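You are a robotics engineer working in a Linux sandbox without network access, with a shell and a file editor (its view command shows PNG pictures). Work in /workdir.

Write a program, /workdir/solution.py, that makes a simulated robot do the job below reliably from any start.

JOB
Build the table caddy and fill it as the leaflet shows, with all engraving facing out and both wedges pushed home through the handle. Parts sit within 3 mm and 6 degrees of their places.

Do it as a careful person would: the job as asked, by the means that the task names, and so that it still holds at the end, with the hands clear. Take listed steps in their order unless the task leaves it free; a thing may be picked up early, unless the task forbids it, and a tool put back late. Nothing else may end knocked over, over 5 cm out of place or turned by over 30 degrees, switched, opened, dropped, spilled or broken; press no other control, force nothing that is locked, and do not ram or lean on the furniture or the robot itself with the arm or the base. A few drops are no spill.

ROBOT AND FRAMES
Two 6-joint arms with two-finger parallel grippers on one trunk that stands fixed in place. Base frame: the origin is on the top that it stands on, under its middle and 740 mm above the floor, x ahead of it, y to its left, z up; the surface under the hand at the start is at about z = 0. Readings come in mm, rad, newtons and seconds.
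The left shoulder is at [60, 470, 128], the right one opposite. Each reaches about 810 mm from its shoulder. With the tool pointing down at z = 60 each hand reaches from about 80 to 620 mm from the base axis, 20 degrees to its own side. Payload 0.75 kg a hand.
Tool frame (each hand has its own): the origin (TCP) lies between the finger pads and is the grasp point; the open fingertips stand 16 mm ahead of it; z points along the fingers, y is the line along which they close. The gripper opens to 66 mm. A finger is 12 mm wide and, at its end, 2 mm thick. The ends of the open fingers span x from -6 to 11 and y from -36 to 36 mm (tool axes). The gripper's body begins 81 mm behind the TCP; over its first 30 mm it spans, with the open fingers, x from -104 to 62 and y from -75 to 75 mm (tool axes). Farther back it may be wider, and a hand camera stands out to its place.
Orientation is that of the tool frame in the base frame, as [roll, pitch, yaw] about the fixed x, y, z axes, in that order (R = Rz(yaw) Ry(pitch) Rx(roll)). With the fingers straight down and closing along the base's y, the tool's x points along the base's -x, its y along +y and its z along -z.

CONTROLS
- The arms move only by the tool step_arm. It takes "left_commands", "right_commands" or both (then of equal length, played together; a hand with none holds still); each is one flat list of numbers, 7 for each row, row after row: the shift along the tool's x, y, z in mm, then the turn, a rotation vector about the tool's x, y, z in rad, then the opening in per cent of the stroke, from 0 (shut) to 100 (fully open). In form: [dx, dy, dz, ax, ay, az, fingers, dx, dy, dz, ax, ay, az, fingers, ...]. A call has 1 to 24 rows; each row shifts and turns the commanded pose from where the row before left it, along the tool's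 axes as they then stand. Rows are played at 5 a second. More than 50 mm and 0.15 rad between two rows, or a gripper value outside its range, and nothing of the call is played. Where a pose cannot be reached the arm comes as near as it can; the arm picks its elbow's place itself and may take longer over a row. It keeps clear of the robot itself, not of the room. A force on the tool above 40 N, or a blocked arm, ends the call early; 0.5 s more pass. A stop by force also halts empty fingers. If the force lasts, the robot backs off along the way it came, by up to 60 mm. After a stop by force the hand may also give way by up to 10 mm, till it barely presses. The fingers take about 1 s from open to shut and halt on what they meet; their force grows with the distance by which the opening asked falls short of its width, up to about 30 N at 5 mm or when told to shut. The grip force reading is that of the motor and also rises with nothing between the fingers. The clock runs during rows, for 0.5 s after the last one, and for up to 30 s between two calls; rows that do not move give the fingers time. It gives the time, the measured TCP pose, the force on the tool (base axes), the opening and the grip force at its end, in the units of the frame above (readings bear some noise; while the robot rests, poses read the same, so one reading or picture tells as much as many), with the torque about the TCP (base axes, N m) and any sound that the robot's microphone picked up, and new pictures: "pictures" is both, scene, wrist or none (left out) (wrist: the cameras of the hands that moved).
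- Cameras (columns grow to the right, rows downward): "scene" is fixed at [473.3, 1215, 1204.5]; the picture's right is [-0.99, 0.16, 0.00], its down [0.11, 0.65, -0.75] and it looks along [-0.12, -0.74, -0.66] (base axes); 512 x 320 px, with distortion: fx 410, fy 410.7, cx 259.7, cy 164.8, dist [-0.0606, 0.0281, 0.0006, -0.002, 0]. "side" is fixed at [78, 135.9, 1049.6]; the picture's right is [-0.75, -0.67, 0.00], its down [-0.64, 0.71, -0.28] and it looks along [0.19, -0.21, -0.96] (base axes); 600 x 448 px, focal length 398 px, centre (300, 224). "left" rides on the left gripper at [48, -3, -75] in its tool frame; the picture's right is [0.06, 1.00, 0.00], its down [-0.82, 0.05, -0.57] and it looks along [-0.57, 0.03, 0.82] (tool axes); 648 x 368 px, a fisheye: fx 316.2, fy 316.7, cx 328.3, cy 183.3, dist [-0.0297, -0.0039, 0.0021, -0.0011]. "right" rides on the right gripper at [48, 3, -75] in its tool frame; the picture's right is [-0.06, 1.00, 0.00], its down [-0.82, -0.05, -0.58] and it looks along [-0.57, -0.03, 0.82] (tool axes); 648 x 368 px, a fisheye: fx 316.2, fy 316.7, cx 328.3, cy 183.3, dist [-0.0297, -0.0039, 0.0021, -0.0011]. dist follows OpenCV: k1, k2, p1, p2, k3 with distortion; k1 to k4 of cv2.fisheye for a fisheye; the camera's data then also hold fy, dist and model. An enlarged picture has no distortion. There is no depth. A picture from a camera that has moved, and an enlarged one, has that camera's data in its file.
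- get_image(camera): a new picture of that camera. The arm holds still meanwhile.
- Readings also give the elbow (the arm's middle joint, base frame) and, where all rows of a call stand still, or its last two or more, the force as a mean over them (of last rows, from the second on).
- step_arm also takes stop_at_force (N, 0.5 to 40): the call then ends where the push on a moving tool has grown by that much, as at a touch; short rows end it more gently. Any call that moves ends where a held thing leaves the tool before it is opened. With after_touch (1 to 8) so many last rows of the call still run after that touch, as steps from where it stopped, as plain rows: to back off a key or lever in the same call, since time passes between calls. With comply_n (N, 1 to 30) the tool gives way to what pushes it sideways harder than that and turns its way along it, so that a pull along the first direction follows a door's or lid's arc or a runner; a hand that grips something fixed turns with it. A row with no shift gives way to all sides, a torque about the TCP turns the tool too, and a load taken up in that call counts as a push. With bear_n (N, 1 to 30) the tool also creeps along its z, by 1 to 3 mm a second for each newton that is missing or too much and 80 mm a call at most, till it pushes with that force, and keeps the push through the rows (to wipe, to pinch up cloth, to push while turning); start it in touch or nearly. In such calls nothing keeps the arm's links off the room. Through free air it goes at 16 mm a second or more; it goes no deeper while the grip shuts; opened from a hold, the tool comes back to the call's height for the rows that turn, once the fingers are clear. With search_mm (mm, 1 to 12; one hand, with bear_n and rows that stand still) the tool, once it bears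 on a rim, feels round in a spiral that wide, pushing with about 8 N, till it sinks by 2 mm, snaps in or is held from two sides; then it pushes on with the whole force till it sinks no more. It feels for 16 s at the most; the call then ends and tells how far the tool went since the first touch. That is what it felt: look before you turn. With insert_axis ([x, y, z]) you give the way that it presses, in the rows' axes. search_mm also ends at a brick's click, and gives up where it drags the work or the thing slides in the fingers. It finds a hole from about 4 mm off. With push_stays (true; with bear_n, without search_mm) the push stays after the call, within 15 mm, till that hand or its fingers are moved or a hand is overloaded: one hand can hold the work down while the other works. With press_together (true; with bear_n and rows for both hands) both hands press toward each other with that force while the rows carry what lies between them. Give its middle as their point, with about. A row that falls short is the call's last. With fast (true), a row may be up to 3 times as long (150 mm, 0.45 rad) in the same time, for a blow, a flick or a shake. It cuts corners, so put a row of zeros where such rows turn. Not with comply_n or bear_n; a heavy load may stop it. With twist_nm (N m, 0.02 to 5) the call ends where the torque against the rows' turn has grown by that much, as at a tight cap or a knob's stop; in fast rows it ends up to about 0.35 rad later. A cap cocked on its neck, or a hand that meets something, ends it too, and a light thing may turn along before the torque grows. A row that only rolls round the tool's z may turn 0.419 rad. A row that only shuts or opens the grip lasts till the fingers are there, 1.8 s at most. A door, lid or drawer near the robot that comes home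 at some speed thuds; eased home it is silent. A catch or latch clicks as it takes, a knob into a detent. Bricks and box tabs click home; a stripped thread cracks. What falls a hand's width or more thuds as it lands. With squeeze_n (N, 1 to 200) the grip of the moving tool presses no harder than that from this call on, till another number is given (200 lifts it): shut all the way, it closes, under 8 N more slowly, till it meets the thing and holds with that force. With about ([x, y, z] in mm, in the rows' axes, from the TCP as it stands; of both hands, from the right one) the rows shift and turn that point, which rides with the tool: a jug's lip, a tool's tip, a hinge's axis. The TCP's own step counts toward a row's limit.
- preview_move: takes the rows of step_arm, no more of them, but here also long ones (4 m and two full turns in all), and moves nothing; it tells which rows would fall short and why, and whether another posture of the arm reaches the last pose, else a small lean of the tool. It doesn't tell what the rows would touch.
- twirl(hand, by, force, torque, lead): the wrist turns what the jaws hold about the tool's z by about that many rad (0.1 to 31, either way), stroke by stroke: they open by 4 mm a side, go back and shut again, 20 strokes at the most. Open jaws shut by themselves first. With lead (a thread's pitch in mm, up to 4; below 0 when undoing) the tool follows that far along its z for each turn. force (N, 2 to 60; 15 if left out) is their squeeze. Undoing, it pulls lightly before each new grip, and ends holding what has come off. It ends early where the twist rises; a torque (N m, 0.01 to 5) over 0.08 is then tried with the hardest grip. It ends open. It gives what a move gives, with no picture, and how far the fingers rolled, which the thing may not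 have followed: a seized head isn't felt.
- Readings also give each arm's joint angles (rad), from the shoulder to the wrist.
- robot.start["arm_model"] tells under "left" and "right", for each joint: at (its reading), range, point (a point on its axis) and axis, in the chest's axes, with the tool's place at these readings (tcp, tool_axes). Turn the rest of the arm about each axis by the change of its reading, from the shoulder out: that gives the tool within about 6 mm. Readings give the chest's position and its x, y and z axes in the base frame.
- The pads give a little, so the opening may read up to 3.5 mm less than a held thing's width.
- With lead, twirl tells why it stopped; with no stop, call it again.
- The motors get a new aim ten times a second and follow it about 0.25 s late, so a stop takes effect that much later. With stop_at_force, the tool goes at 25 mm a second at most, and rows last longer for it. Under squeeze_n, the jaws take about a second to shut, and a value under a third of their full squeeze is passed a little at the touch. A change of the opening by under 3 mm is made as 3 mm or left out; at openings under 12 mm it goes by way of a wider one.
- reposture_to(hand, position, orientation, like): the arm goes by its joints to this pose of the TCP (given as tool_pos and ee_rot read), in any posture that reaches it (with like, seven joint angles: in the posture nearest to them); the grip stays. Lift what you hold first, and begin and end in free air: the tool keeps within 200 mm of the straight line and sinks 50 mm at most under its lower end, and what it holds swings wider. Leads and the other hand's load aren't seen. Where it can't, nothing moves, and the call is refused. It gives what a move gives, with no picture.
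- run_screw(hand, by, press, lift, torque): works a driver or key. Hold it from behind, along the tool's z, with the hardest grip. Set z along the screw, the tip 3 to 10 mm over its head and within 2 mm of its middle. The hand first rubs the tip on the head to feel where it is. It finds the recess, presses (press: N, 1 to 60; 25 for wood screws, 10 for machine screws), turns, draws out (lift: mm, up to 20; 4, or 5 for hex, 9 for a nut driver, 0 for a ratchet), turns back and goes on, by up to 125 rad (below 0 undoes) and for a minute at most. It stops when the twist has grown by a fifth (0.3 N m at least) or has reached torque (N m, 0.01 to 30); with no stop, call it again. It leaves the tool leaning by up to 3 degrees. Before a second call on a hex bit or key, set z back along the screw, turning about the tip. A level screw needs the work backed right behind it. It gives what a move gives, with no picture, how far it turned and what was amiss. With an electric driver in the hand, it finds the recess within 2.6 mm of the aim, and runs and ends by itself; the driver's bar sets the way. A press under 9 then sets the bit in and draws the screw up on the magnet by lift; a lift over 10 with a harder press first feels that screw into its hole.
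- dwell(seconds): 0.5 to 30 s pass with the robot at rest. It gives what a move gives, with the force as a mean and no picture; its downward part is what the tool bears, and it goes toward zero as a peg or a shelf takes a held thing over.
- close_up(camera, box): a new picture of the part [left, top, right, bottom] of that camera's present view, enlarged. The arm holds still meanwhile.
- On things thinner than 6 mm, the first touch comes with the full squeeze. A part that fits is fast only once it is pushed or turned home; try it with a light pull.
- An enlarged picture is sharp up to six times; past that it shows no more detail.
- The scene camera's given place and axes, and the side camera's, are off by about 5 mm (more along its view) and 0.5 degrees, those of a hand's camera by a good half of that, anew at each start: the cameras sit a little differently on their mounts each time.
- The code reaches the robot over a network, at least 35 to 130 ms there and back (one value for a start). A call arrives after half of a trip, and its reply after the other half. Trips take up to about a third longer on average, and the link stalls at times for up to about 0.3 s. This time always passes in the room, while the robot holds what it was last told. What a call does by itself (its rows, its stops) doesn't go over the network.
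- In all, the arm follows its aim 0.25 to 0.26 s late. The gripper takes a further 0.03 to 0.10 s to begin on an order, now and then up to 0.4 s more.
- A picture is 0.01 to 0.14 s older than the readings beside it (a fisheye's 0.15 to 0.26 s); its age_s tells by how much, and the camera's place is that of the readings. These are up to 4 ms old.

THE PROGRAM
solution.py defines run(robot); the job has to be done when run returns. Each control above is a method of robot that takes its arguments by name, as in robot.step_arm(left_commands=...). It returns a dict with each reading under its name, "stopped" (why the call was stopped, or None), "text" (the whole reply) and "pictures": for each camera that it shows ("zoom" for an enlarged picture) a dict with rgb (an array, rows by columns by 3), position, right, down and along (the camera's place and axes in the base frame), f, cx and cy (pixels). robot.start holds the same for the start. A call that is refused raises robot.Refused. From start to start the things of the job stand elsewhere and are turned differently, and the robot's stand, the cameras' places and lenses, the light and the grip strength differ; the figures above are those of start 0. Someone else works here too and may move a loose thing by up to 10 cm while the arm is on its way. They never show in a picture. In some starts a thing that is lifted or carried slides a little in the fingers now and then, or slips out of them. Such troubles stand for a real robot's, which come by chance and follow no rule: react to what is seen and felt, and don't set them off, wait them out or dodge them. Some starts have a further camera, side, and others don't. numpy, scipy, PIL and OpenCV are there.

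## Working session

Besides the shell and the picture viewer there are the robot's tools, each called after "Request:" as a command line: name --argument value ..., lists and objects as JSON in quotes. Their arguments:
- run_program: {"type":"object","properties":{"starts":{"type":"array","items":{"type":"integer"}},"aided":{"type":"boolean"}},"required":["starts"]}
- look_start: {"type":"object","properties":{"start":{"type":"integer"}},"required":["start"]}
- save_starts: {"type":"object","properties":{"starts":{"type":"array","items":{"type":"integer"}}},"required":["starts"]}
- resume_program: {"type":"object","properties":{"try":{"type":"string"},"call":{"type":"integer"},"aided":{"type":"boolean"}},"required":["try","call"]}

Start 0 reads:
time: 0.0
left_tool_pos: [342.0, 83.3, 207.8]
left_ee_rot: [3.123, -0.014, 3.135]
left_wrist_force: [0.0, 0.5, -1.1]
left_torque: [-0.01, -0.06, -0.03]
left_opening: 66.0
left_gripper_force: 0.1
left_joint angles: [0.941, 0.457, 0.0, 0.99, 0.002, 1.717, 0.934]
left_elbow: [170.0, 320.1, 371.0]
right_tool_pos: [329.8, -257.2, 278.4]
right_ee_rot: [-3.129, -0.014, -3.136]
right_wrist_force: [0.5, -0.3, 0.1]
right_torque: [0.03, 0.0, 0.01]
right_opening: 66.0
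right_gripper_force: 0.1
right_joint angles: [0.668, -0.028, 0.0, 1.436, 0.0, 1.752, 0.661]
right_elbow: [100.0, -438.0, 430.1]
chest position: [-0.1, 0.0, 127.9]
chest axes: [[1.0, 0.0004, 0.0], [-0.0004, 1.0, 0.0], [0.0, 0.0, 1.0]]
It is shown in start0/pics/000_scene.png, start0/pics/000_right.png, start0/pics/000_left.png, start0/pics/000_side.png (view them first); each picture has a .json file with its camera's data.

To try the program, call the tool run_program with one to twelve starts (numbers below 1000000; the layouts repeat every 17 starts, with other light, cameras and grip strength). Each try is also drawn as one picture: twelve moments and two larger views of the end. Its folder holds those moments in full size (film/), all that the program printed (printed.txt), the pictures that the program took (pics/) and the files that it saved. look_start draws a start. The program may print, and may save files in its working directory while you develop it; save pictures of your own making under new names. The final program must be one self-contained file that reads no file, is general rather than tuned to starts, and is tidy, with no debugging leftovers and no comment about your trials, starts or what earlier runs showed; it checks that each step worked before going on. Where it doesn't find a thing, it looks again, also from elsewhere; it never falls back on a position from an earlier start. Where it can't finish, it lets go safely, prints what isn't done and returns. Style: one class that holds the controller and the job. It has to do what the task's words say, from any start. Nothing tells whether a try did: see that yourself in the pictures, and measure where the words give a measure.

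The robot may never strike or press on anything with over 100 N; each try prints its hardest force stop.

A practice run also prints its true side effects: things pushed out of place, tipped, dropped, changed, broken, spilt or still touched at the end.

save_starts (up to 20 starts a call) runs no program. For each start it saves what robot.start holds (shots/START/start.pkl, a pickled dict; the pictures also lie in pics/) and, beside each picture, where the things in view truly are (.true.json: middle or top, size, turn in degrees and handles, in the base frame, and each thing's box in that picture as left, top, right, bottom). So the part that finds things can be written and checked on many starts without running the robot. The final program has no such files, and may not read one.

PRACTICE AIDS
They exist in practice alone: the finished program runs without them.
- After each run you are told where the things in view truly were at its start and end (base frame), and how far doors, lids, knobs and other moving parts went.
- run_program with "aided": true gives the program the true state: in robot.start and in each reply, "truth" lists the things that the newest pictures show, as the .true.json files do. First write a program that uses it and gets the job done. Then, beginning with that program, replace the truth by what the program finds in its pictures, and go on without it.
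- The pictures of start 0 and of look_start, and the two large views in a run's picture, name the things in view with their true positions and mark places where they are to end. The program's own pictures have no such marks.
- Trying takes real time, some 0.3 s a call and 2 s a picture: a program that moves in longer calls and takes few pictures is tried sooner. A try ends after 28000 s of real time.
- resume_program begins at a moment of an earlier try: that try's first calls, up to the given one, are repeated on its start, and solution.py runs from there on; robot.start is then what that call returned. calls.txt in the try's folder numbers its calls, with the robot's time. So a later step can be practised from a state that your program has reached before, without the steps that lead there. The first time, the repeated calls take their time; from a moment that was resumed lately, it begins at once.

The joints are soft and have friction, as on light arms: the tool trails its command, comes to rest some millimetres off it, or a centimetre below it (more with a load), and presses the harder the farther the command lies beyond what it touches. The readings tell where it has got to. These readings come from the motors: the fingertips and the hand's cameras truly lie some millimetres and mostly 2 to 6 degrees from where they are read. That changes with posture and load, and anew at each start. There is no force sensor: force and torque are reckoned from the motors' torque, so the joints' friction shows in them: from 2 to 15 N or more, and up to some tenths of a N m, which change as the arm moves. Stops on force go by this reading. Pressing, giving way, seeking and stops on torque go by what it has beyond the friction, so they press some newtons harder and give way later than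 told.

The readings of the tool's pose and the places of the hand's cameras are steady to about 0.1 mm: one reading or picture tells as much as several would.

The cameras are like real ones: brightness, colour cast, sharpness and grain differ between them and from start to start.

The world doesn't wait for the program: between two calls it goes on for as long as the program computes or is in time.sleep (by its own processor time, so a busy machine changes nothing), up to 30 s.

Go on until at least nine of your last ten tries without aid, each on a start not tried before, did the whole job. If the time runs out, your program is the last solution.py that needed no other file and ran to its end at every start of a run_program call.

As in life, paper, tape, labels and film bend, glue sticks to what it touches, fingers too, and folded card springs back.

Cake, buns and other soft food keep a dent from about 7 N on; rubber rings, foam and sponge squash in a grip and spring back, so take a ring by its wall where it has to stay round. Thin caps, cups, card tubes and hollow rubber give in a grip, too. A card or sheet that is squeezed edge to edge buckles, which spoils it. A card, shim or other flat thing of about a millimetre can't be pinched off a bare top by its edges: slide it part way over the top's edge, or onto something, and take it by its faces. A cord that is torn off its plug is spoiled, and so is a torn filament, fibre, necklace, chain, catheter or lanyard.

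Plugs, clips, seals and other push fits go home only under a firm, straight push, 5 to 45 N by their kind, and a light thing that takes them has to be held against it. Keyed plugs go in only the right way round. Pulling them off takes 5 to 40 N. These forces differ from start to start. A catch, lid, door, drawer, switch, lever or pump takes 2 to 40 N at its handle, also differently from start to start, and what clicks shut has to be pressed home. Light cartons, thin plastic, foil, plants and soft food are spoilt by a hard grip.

```bash
cd /workdir; ls -laR . | head -50; cat start0/pics/*.json; nproc; free -g; python3 -c "import cv2, scipy, numpy, sys; print(cv2.__version__, scipy.__version__, numpy.__version__, sys.version)"
```

```text
.:
total 16
drwxr-xr-x  4 agent agent 4096 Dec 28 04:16 .
drwxr-xr-x 22 root  root  4096 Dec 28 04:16 ..
drwxr-xr-x  2 agent agent 4096 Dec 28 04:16 pics
drwxr-xr-x  3 agent agent 4096 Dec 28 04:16 start0

./pics:
total 8
drwxr-xr-x 2 agent agent 4096 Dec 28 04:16 .
drwxr-xr-x 4 agent agent 4096 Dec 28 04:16 ..

./start0:
total 12
drwxr-xr-x 3 agent agent 4096 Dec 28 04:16 .
drwxr-xr-x 4 agent agent 4096 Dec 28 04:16 ..
drwxr-xr-x 2 agent agent 4096 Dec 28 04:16 pics

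./start0/pics:
total 1324
drwxr-xr-x 2 agent agent   4096 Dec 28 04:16 .
drwxr-xr-x 3 agent agent   4096 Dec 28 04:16 ..
-rw-r--r-- 1 agent agent    269 Jan  1  1970 000_left.json
-rw-r--r-- 1 agent agent 344410 Jan  1  1970 000_left.png
-rw-r--r-- 1 agent agent    275 Jan  1  1970 000_right.json
-rw-r--r-- 1 agent agent 356261 Jan  1  1970 000_right.png
-rw-r--r-- 1 agent agent    272 Jan  1  1970 000_scene.json
-rw-r--r-- 1 agent agent 263819 Jan  1  1970 000_scene.png
-rw-r--r-- 1 agent agent    194 Jan  1  1970 000_side.json
-rw-r--r-- 1 agent agent 360047 Jan  1  1970 000_side.png
{"position": [296.3, 79.0, 283.2], "right": [-0.0525, 0.9984, 0.021], "down": [0.825, 0.0314, 0.5642], "along": [0.5627, 0.047, -0.8253], "f": 316.2, "cx": 328.3, "cy": 183.3, "fy": 316.7, "dist": [-0.0297, -0.0039, 0.0021, -0.0011], "model": "fisheye", "age_s": 0.242}{"position": [284.2, -254.2, 353.9], "right": [0.0551, 0.9984, -0.0115], "down": [0.8245, -0.039, 0.5646], "along": [0.5632, -0.0407, -0.8253], "f": 316.2, "cx": 328.3, "cy": 183.3, "fy": 316.7, "dist": [-0.0297, -0.0039, 0.0021, -0.0011], "model": "fisheye", "age_s": 0.186}{"position": [473.3, 1215.0, 1204.5], "right": [-0.987, 0.161, 0.0], "down": [0.1067, 0.6542, -0.7488], "along": [-0.1205, -0.739, -0.6628], "f": 410.0, "cx": 259.7, "cy": 164.8, "fy": 410.7, "dist": [-0.0606, 0.0281, 0.0006, -0.002, 0], "model": "radial", "age_s": 0.128}{"position": [78.0, 135.9, 1049.6], "right": [-0.7457, -0.6662, 0.0], "down": [-0.6387, 0.715, -0.2843], "along": [0.1894, -0.212, -0.9587], "f": 397.5, "cx": 300.0, "cy": 224.0, "age_s": 0.143}2
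               total        used        free      shared  buff/cache   available
Mem:               3           0           3           0           0           3
Swap:              0           0           0
4.12.0 1.16.1 2.3.5 3.13.15 (main, Aug  5 2026, 12:25:43) [GCC 15.3.0]
```

View /workdir/start0/pics/000_scene.png

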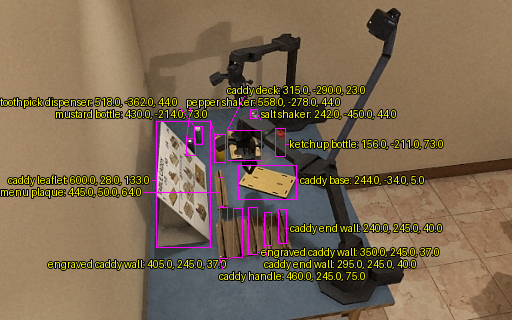

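View /workdir/start0/pics/000_right.png

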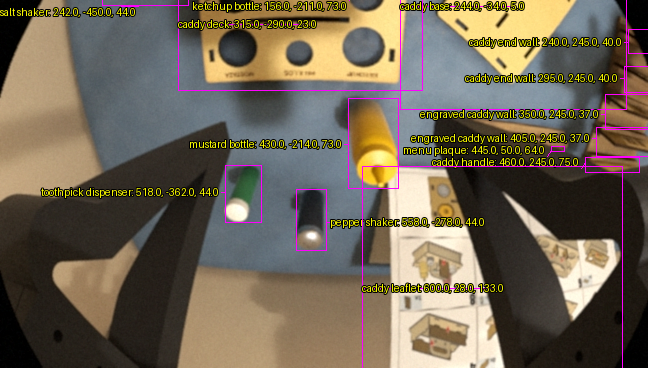

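View /workdir/start0/pics/000_left.png

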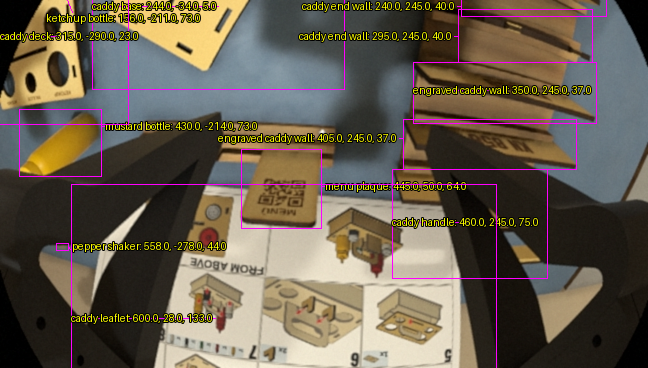

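View /workdir/start0/pics/000_side.png

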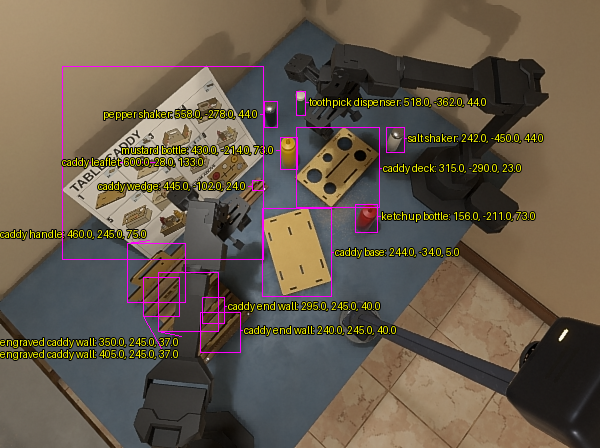

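Request:
save_starts --starts '[0,1,2,3,4,5,6,7,8,9,10,11,12,13,14,15,16]'

```text
shots/0: start.pkl, pics/000_scene.true.json, pics/000_right.true.json, pics/000_left.true.json, pics/000_side.true.json
shots/1: start.pkl, pics/000_scene.true.json, pics/000_right.true.json, pics/000_left.true.json, pics/000_side.true.json
shots/2: start.pkl, pics/000_scene.true.json, pics/000_right.true.json, pics/000_left.true.json, pics/000_side.true.json
shots/3: start.pkl, pics/000_scene.true.json, pics/000_right.true.json, pics/000_left.true.json, pics/000_side.true.json
shots/4: start.pkl, pics/000_scene.true.json, pics/000_right.true.json, pics/000_left.true.json, pics/000_side.true.json
shots/5: start.pkl, pics/000_scene.true.json, pics/000_right.true.json, pics/000_left.true.json, pics/000_side.true.json
shots/6: start.pkl, pics/000_scene.true.json, pics/000_right.true.json, pics/000_left.true.json, pics/000_side.true.json
shots/7: start.pkl, pics/000_scene.true.json, pics/000_right.true.json, pics/000_left.true.json, pics/000_side.true.json
shots/8: start.pkl, pics/000_scene.true.json, pics/000_right.true.json, pics/000_left.true.json, pics/000_side.true.json
shots/9: start.pkl, pics/000_scene.true.json, pics/000_right.true.json, pics/000_left.true.json, pics/000_side.true.json
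shots/10: start.pkl, pics/000_scene.true.json, pics/000_right.true.json, pics/000_left.true.json, pics/000_side.true.json
shots/11: start.pkl, pics/000_scene.true.json, pics/000_right.true.json, pics/000_left.true.json, pics/000_side.true.json
shots/12: start.pkl, pics/000_scene.true.json, pics/000_right.true.json, pics/000_left.true.json, pics/000_side.true.json
shots/13: start.pkl, pics/000_scene.true.json, pics/000_right.true.json, pics/000_left.true.json, pics/000_side.true.json
shots/14: start.pkl, pics/000_scene.true.json, pics/000_right.true.json, pics/000_left.true.json, pics/000_side.true.json
shots/15: start.pkl, pics/000_scene.true.json, pics/000_right.true.json, pics/000_left.true.json, pics/000_side.true.json
shots/16: start.pkl, pics/000_scene.true.json, pics/000_right.true.json, pics/000_left.true.json, pics/000_side.true.json
```

```bash
cd /workdir; ls shots/0 shots/0/pics; for f in shots/0/pics/*.true.json; do echo $f; cat $f; echo; done; python3 -c "
import pickle
d=pickle.load(open('shots/0/start.pkl','rb'))
for k,v in d.items():
    if k=='pictures':
        for c,p in v.items(): print(c,{a:(b if a!='rgb' else b.shape) for a,b in p.items()})
    else: print(k,repr(v))
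"
```

```text
shots/0:
pics
start.pkl

shots/0/pics:
000_left.json
000_left.png
000_left.true.json
000_right.json
000_right.png
000_right.true.json
000_scene.json
000_scene.png
000_scene.true.json
000_side.json
000_side.png
000_side.true.json
shots/0/pics/000_left.true.json
{"time_s": 0.0, "things": [{"name": "caddy base", "centre": [244.0, -34.0, 5.0], "size": [212.0, 132.0, 10.0], "yaw": 148.0, "tilt": 0, "foot_top_z": [0.0, 11.0], "box": [92, -160, 344, 89]}, {"name": "caddy end wall", "centre": [240.0, 245.0, 40.0], "size": [118.0, 64.0, 6.0], "yaw": -90.0, "tilt": 90, "foot_top_z": [8.0, 72.0], "box": [461, -61, 606, 16]}, {"name": "engraved caddy wall", "centre": [350.0, 245.0, 37.0], "size": [185.0, 58.0, 6.0], "yaw": -90.0, "tilt": 90, "foot_top_z": [8.0, 66.0], "box": [413, 62, 596, 123]}, {"name": "caddy end wall", "centre": [295.0, 245.0, 40.0], "size": [118.0, 64.0, 6.0], "yaw": -90.0, "tilt": 90, "foot_top_z": [8.0, 72.0], "box": [458, 9, 592, 62]}, {"name": "engraved caddy wall", "centre": [405.0, 245.0, 37.0], "size": [185.0, 58.0, 6.0], "yaw": -90.0, "tilt": 90, "foot_top_z": [8.0, 66.0], "box": [403, 119, 576, 169]}, {"name": "caddy handle", "centre": [460.0, 245.0, 75.0], "size": [185.0, 133.0, 6.0], "yaw": -90.0, "tilt": 90, "foot_top_z": [8.0, 141.0], "box": [392, 169, 547, 278]}, {"name": "ketchup bottle", "centre": [156.0, -211.0, 73.0], "size": [42.0, 42.0, 146.0], "yaw": -103.0, "tilt": 0, "foot_top_z": [0.0, 146.0], "box": [46, -103, 99, -53]}, {"name": "mustard bottle", "centre": [430.0, -214.0, 73.0], "size": [42.0, 42.0, 146.0], "yaw": -83.0, "tilt": 0, "foot_top_z": [0.0, 146.0], "box": [19, 109, 101, 176]}, {"name": "salt shaker", "centre": [242.0, -450.0, 44.0], "size": [34.0, 34.0, 88.0], "yaw": 36.0, "tilt": 0, "foot_top_z": [0.0, 88.0]},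 {"name": "pepper shaker", "centre": [558.0, -278.0, 44.0], "size": [34.0, 34.0, 88.0], "yaw": 161.0, "tilt": 0, "foot_top_z": [0.0, 88.0], "box": [56, 243, 68, 250]}, {"name": "toothpick dispenser", "centre": [518.0, -362.0, 44.0], "size": [27.0, 27.0, 87.0], "yaw": -139.0, "tilt": 0, "foot_top_z": [0.0, 87.0]}, {"name": "caddy deck", "centre": [315.0, -290.0, 23.0], "size": [212.0, 132.0, 6.0], "yaw": -90.0, "tilt": 0, "foot_top_z": [20.0, 26.0], "box": [-11, -51, 128, 124]}, {"name": "caddy wedge", "centre": [445.0, -102.0, 24.0], "size": [36.0, 32.0, 6.0], "yaw": -90.0, "tilt": 90, "foot_top_z": [8.0, 40.0]}, {"name": "menu plaque", "centre": [445.0, 50.0, 64.0], "size": [55.0, 112.0, 6.0], "yaw": -90.0, "tilt": 90, "foot_top_z": [8.0, 120.0], "box": [241, 149, 321, 228]}, {"name": "caddy leaflet", "centre": [600.0, 28.0, 133.0], "size": [420.0, 193.0, 265.0], "yaw": -91.0, "tilt": 0, "foot_top_z": [0.0, 265.0], "box": [71, 184, 496, 454]}]}
shots/0/pics/000_right.true.json
{"time_s": 0.0, "things": [{"name": "caddy base", "centre": [244.0, -34.0, 5.0], "size": [212.0, 132.0, 10.0], "yaw": 148.0, "tilt": 0, "foot_top_z": [0.0, 11.0], "box": [400, -133, 626, 109]}, {"name": "caddy end wall", "centre": [240.0, 245.0, 40.0], "size": [118.0, 64.0, 6.0], "yaw": -90.0, "tilt": 90, "foot_top_z": [8.0, 72.0], "box": [628, 29, 654, 53]}, {"name": "engraved caddy wall", "centre": [350.0, 245.0, 37.0], "size": [185.0, 58.0, 6.0], "yaw": -90.0, "tilt": 90, "foot_top_z": [8.0, 66.0], "box": [605, 94, 668, 129]}, {"name": "caddy end wall", "centre": [295.0, 245.0, 40.0], "size": [118.0, 64.0, 6.0], "yaw": -90.0, "tilt": 90, "foot_top_z": [8.0, 72.0], "box": [624, 66, 663, 92]}, {"name": "engraved caddy wall", "centre": [405.0, 245.0, 37.0], "size": [185.0, 58.0, 6.0], "yaw": -90.0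, "tilt": 90, "foot_top_z": [8.0, 66.0], "box": [596, 127, 660, 156]}, {"name": "caddy handle", "centre": [460.0, 245.0, 75.0], "size": [185.0, 133.0, 6.0], "yaw": -90.0, "tilt": 90, "foot_top_z": [8.0, 141.0], "box": [585, 157, 639, 172]}, {"name": "ketchup bottle", "centre": [156.0, -211.0, 73.0], "size": [42.0, 42.0, 146.0], "yaw": -103.0, "tilt": 0, "foot_top_z": [0.0, 146.0], "box": [353, -160, 457, -83]}, {"name": "mustard bottle", "centre": [430.0, -214.0, 73.0], "size": [42.0, 42.0, 146.0], "yaw": -83.0, "tilt": 0, "foot_top_z": [0.0, 146.0], "box": [348, 98, 398, 188]}, {"name": "salt shaker", "centre": [242.0, -450.0, 44.0], "size": [34.0, 34.0, 88.0], "yaw": 36.0, "tilt": 0, "foot_top_z": [0.0, 88.0], "box": [102, -60, 188, 5]}, {"name": "pepper shaker", "centre": [558.0, -278.0, 44.0], "size": [34.0, 34.0, 88.0], "yaw": 161.0, "tilt": 0, "foot_top_z": [0.0, 88.0], "box": [296, 189, 326, 250]}, {"name": "toothpick dispenser", "centre": [518.0, -362.0, 44.0], "size": [27.0, 27.0, 87.0], "yaw": -139.0, "tilt": 0, "foot_top_z": [0.0, 87.0], "box": [225, 165, 261, 222]}, {"name": "caddy deck", "centre": [315.0, -290.0, 23.0], "size": [212.0, 132.0, 6.0], "yaw": -90.0, "tilt": 0, "foot_top_z": [20.0, 26.0], "box": [178, -40, 422, 90]}, {"name": "caddy wedge", "centre": [445.0, -102.0, 24.0], "size": [36.0, 32.0, 6.0], "yaw": -90.0, "tilt": 90, "foot_top_z": [8.0, 40.0]}, {"name": "menu plaque", "centre": [445.0, 50.0, 64.0], "size": [55.0, 112.0, 6.0], "yaw": -90.0, "tilt": 90, "foot_top_z": [8.0, 120.0], "box": [551, 146, 564, 151]}, {"name": "caddy leaflet", "centre": [600.0, 28.0, 133.0], "size": [420.0, 193.0, 265.0], "yaw": -91.0, "tilt": 0, "foot_top_z": [0.0, 265.0], "box": [362, 166, 622, 413]}]}
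shots/0/pics/000_scene.true.json
{"time_s": 0.0, "things": [{"name": "caddy base", "centre": [244.0, -34.0, 5.0], "size": [212.0, 132.0, 10.0], "yaw": 148.0, "tilt": 0, "foot_top_z": [0.0, 11.0], "box": [238, 165, 296, 199]}, {"name": "caddy end wall", "centre": [240.0, 245.0, 40.0], "size": [118.0, 64.0, 6.0], "yaw": -90.0, "tilt": 90, "foot_top_z": [8.0, 72.0], "box": [278, 209, 286, 243]}, {"name": "engraved caddy wall", "centre": [350.0, 245.0, 37.0], "size": [185.0, 58.0, 6.0], "yaw": -90.0, "tilt": 90, "foot_top_z": [8.0, 66.0], "box": [248, 207, 257, 254]}, {"name": "caddy end wall", "centre": [295.0, 245.0, 40.0], "size": [118.0, 64.0, 6.0], "yaw": -90.0, "tilt": 90, "foot_top_z": [8.0, 72.0], "box": [264, 212, 271, 245]}, {"name": "engraved caddy wall", "centre": [405.0, 245.0, 37.0], "size": [185.0, 58.0, 6.0], "yaw": -90.0, "tilt": 90, "foot_top_z": [8.0, 66.0], "box": [233, 208, 242, 257]}, {"name": "caddy handle", "centre": [460.0, 245.0, 75.0], "size": [185.0, 133.0, 6.0], "yaw": -90.0, "tilt": 90, "foot_top_z": [8.0, 141.0], "box": [219, 207, 227, 258]}, {"name": "ketchup bottle", "centre": [156.0, -211.0, 73.0], "size": [42.0, 42.0, 146.0], "yaw": -103.0, "tilt": 0, "foot_top_z": [0.0, 146.0], "box": [275, 128, 285, 156]}, {"name": "mustard bottle", "centre": [430.0, -214.0, 73.0], "size": [42.0, 42.0, 146.0], "yaw": -83.0, "tilt": 0, "foot_top_z": [0.0, 146.0], "box": [214, 134, 225, 162]}, {"name": "salt shaker", "centre": [242.0, -450.0, 44.0], "size": [34.0, 34.0, 88.0], "yaw": 36.0, "tilt": 0, "foot_top_z": [0.0, 88.0], "box": [250, 109, 257, 118]}, {"name": "pepper shaker", "centre": [558.0, -278.0, 44.0], "size": [34.0, 34.0, 88.0], "yaw": 161.0, "tilt": 0, "foot_top_z": [0.0, 88.0], "box": [186, 138, 195, 155]}, {"name": "toothpick dispenser", "centre":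 [518.0, -362.0, 44.0], "size": [27.0, 27.0, 87.0], "yaw": -139.0, "tilt": 0, "foot_top_z": [0.0, 87.0], "box": [194, 126, 202, 144]}, {"name": "caddy deck", "centre": [315.0, -290.0, 23.0], "size": [212.0, 132.0, 6.0], "yaw": -90.0, "tilt": 0, "foot_top_z": [20.0, 26.0], "box": [227, 130, 261, 160]}, {"name": "caddy wedge", "centre": [445.0, -102.0, 24.0], "size": [36.0, 32.0, 6.0], "yaw": -90.0, "tilt": 90, "foot_top_z": [8.0, 40.0]}, {"name": "menu plaque", "centre": [445.0, 50.0, 64.0], "size": [55.0, 112.0, 6.0], "yaw": -90.0, "tilt": 90, "foot_top_z": [8.0, 120.0], "box": [219, 177, 223, 206]}, {"name": "caddy leaflet", "centre": [600.0, 28.0, 133.0], "size": [420.0, 193.0, 265.0], "yaw": -91.0, "tilt": 0, "foot_top_z": [0.0, 265.0], "box": [156, 121, 210, 247]}]}
shots/0/pics/000_side.true.json
{"time_s": 0.0, "things": [{"name": "caddy base", "centre": [244.0, -34.0, 5.0], "size": [212.0, 132.0, 10.0], "yaw": 148.0, "tilt": 0, "foot_top_z": [0.0, 11.0], "box": [262, 208, 331, 296]}, {"name": "caddy end wall", "centre": [240.0, 245.0, 40.0], "size": [118.0, 64.0, 6.0], "yaw": -90.0, "tilt": 90, "foot_top_z": [8.0, 72.0], "box": [200, 312, 240, 352]}, {"name": "engraved caddy wall", "centre": [350.0, 245.0, 37.0], "size": [185.0, 58.0, 6.0], "yaw": -90.0, "tilt": 90, "foot_top_z": [8.0, 66.0], "box": [158, 272, 218, 331]}, {"name": "caddy end wall", "centre": [295.0, 245.0, 40.0], "size": [118.0, 64.0, 6.0], "yaw": -90.0, "tilt": 90, "foot_top_z": [8.0, 72.0], "box": [202, 297, 224, 323]}, {"name": "engraved caddy wall", "centre": [405.0, 245.0, 37.0], "size": [185.0, 58.0, 6.0], "yaw": -90.0, "tilt": 90, "foot_top_z": [8.0, 66.0], "box": [143, 277, 179, 316]}, {"name": "caddy handle", "centre": [460.0, 245.0, 75.0], "size": [185.0, 133.0, 6.0], "yaw": -90.0, "tilt":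 90, "foot_top_z": [8.0, 141.0], "box": [127, 243, 185, 302]}, {"name": "ketchup bottle", "centre": [156.0, -211.0, 73.0], "size": [42.0, 42.0, 146.0], "yaw": -103.0, "tilt": 0, "foot_top_z": [0.0, 146.0], "box": [355, 204, 377, 232]}, {"name": "mustard bottle", "centre": [430.0, -214.0, 73.0], "size": [42.0, 42.0, 146.0], "yaw": -83.0, "tilt": 0, "foot_top_z": [0.0, 146.0], "box": [280, 137, 297, 169]}, {"name": "salt shaker", "centre": [242.0, -450.0, 44.0], "size": [34.0, 34.0, 88.0], "yaw": 36.0, "tilt": 0, "foot_top_z": [0.0, 88.0], "box": [386, 127, 404, 152]}, {"name": "pepper shaker", "centre": [558.0, -278.0, 44.0], "size": [34.0, 34.0, 88.0], "yaw": 161.0, "tilt": 0, "foot_top_z": [0.0, 88.0], "box": [264, 101, 277, 127]}, {"name": "toothpick dispenser", "centre": [518.0, -362.0, 44.0], "size": [27.0, 27.0, 87.0], "yaw": -139.0, "tilt": 0, "foot_top_z": [0.0, 87.0], "box": [296, 91, 305, 115]}, {"name": "caddy deck", "centre": [315.0, -290.0, 23.0], "size": [212.0, 132.0, 6.0], "yaw": -90.0, "tilt": 0, "foot_top_z": [20.0, 26.0], "box": [296, 127, 379, 207]}, {"name": "caddy wedge", "centre": [445.0, -102.0, 24.0], "size": [36.0, 32.0, 6.0], "yaw": -90.0, "tilt": 90, "foot_top_z": [8.0, 40.0], "box": [252, 180, 263, 190]}, {"name": "menu plaque", "centre": [445.0, 50.0, 64.0], "size": [55.0, 112.0, 6.0], "yaw": -90.0, "tilt": 90, "foot_top_z": [8.0, 120.0]}, {"name": "caddy leaflet", "centre": [600.0, 28.0, 133.0], "size": [420.0, 193.0, 265.0], "yaw": -91.0, "tilt": 0, "foot_top_z": [0.0, 265.0], "box": [62, 66, 263, 259]}]}
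stopped None
text 'time: 0.0\nleft_tool_pos: [342.0, 83.3, 207.8]\nleft_ee_rot: [3.123, -0.014, 3.135]\nleft_wrist_force: [0.0, 0.5, -1.1]\nleft_torque: [-0.01, -0.06, -0.03]\nleft_opening: 66.0\nleft_gripper_force: 0.1\nleft_joint angles: [0.941, 0.457, 0.0, 0.99, 0.002, 1.717, 0.934]\nleft_elbow: [170.0, 320.1, 371.0]\nright_tool_pos: [329.8, -257.2, 278.4]\nright_ee_rot: [-3.129, -0.014, -3.136]\nright_wrist_force: [0.5, -0.3, 0.1]\nright_torque: [0.03, 0.0, 0.01]\nright_opening: 66.0\nright_gripper_force: 0.1\nright_joint angles: [0.668, -0.028, 0.0, 1.436, 0.0, 1.752, 0.661]\nright_elbow: [100.0, -438.0, 430.1]\nchest position: [-0.1, 0.0, 127.9]\nchest axes: [[1.0, 0.0004, 0.0], [-0.0004, 1.0, 0.0], [0.0, 0.0, 1.0]]'
time 0.0
left_tool_pos [342.0, 83.3, 207.8]
left_ee_rot [3.123, -0.014, 3.135]
left_wrist_force [0.0, 0.5, -1.1]
left_torque [-0.01, -0.06, -0.03]
left_opening 66.0
left_gripper_force 0.1
left_joint angles [0.941, 0.457, 0.0, 0.99, 0.002, 1.717, 0.934]
left_elbow [170.0, 320.1, 371.0]
right_tool_pos [329.8, -257.2, 278.4]
right_ee_rot [-3.129, -0.014, -3.136]
right_wrist_force [0.5, -0.3, 0.1]
right_torque [0.03, 0.0, 0.01]
right_opening 66.0
right_gripper_force 0.1
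right_joint angles [0.668, -0.028, 0.0, 1.436, 0.0, 1.752, 0.661]
right_elbow [100.0, -438.0, 430.1]
chest position [-0.1, 0.0, 127.9]
chest axes [[1.0, 0.0004, 0.0], [-0.0004, 1.0, 0.0], [0.0, 0.0, 1.0]]
scene {'position': array([ 473.3, 1215. , 1204.5]), 'right': array([-0.987,  0.161,  0.   ]), 'down': array([ 0.1067,  0.6542, -0.7488]), 'along': array([-0.1205, -0.739 , -0.6628]), 'f': 410.0, 'cx': 259.7, 'cy': 164.8, 'fy': 410.7, 'dist': array([-0.0606,  0.0281,  0.0006, -0.002 ,  0.    ]), 'model': 'radial', 'age_s': 0.128, 'rgb': (320, 512, 3)}
right {'position': array([ 284.2, -254.2,  353.9]), 'right': array([ 0.0551,  0.9984, -0.0115]), 'down': array([ 0.8245, -0.039 ,  0.5646]), 'along': array([ 0.5632, -0.0407, -0.8253]), 'f': 316.2, 'cx': 328.3, 'cy': 183.3, 'fy': 316.7, 'dist': array([-0.0297, -0.0039,  0.0021, -0.0011]), 'model': 'fisheye', 'age_s': 0.186, 'rgb': (368, 648, 3)}
left {'position': array([296.3,  79. , 283.2]), 'right': array([-0.0525,  0.9984,  0.021 ]), 'down': array([0.825 , 0.0314, 0.5642]), 'along': array([ 0.5627,  0.047 , -0.8253]), 'f': 316.2, 'cx': 328.3, 'cy': 183.3, 'fy': 316.7, 'dist': array([-0.0297, -0.0039,  0.0021, -0.0011]), 'model': 'fisheye', 'age_s': 0.242, 'rgb': (368, 648, 3)}
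side {'position': array([  78. ,  135.9, 1049.6]), 'right': array([-0.7457, -0.6662,  0.    ]), 'down': array([-0.6387,  0.715 , -0.2843]), 'along': array([ 0.1894, -0.212 , -0.9587]), 'f': 397.5, 'cx': 300.0, 'cy': 224.0, 'age_s': 0.143, 'rgb': (448, 600, 3)}
arm_model {'left': {'at': [0.94056, 0.4578, 0.0, 0.9903, 0.00087, 1.7181, 0.93305], 'range': [[-3.05433, 3.05433], [-1.81514, 1.22173], [0.0, 0.0], [0.03491, 3.10669], [-3.05433, 3.05433], [-1.8326, 2.19911], [-3.05433, 3.05433]], 'point': [[60.0, 470.0, -48.0], [60.0, 470.0, 0.0], [60.0, 470.0, 0.0], [169.6, 319.7, 242.8], [286.6, 159.4, 267.3], [345.1, 79.2, 279.5], [343.5, 81.2, 174.8]], 'axis': [[0.0, 0.0, -1.0], [0.8079, 0.5894, 0.0], [0.0, 0.0, 0.0], [0.8079, 0.5894, 0.0], [-0.5849, 0.8018, -0.1224], [0.8079, 0.5893, -0.0009], [0.0152, -0.0193, 0.9997]], 'slides': [False, False, False, False, False, False, False], 'tcp': [342.2, 83.0, 79.9], 'tool_axes': [[-0.9999, 0.0067, 0.0145], [0.007, 0.9998, 0.0192], [-0.0144, 0.0193, -0.9997]]}, 'right': {'at': [0.66794, -0.02827, 0.0, 1.43623, -0.00052, 1.75249, 0.662], 'range': [[-3.05433, 3.05433], [-1.81514, 1.22173], [0.0, 0.0], [0.03491, 3.10669], [-3.05433, 3.05433], [-1.8326, 2.19911], [-3.05433, 3.05433]], 'point': [[60.0, -470.0, -48.0], [60.0, -470.0, 0.0], [60.0, -470.0, 0.0], [100.1, -438.4, 301.6], [255.0, -316.2, 334.0], [332.5, -255.0, 350.2], [331.0, -256.3, 245.5]], 'axis': [[0.0, 0.0, 1.0], [-0.6193, 0.7851, 0.0], [0.0, 0.0, 0.0], [-0.6193, 0.7851, 0.0], [0.7748, 0.6111, 0.1621], [-0.6192, 0.7852, -0.0005], [-0.0145, -0.0121, -0.9998]], 'slides': [False, False, False, False, False, False, False], 'tcp': [329.7, -257.5, 150.5], 'tool_axes': [[-0.9999, -0.0049, 0.0138], [-0.005, 0.9999, -0.012], [-0.0138, -0.0121, -0.9998]]}}
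```

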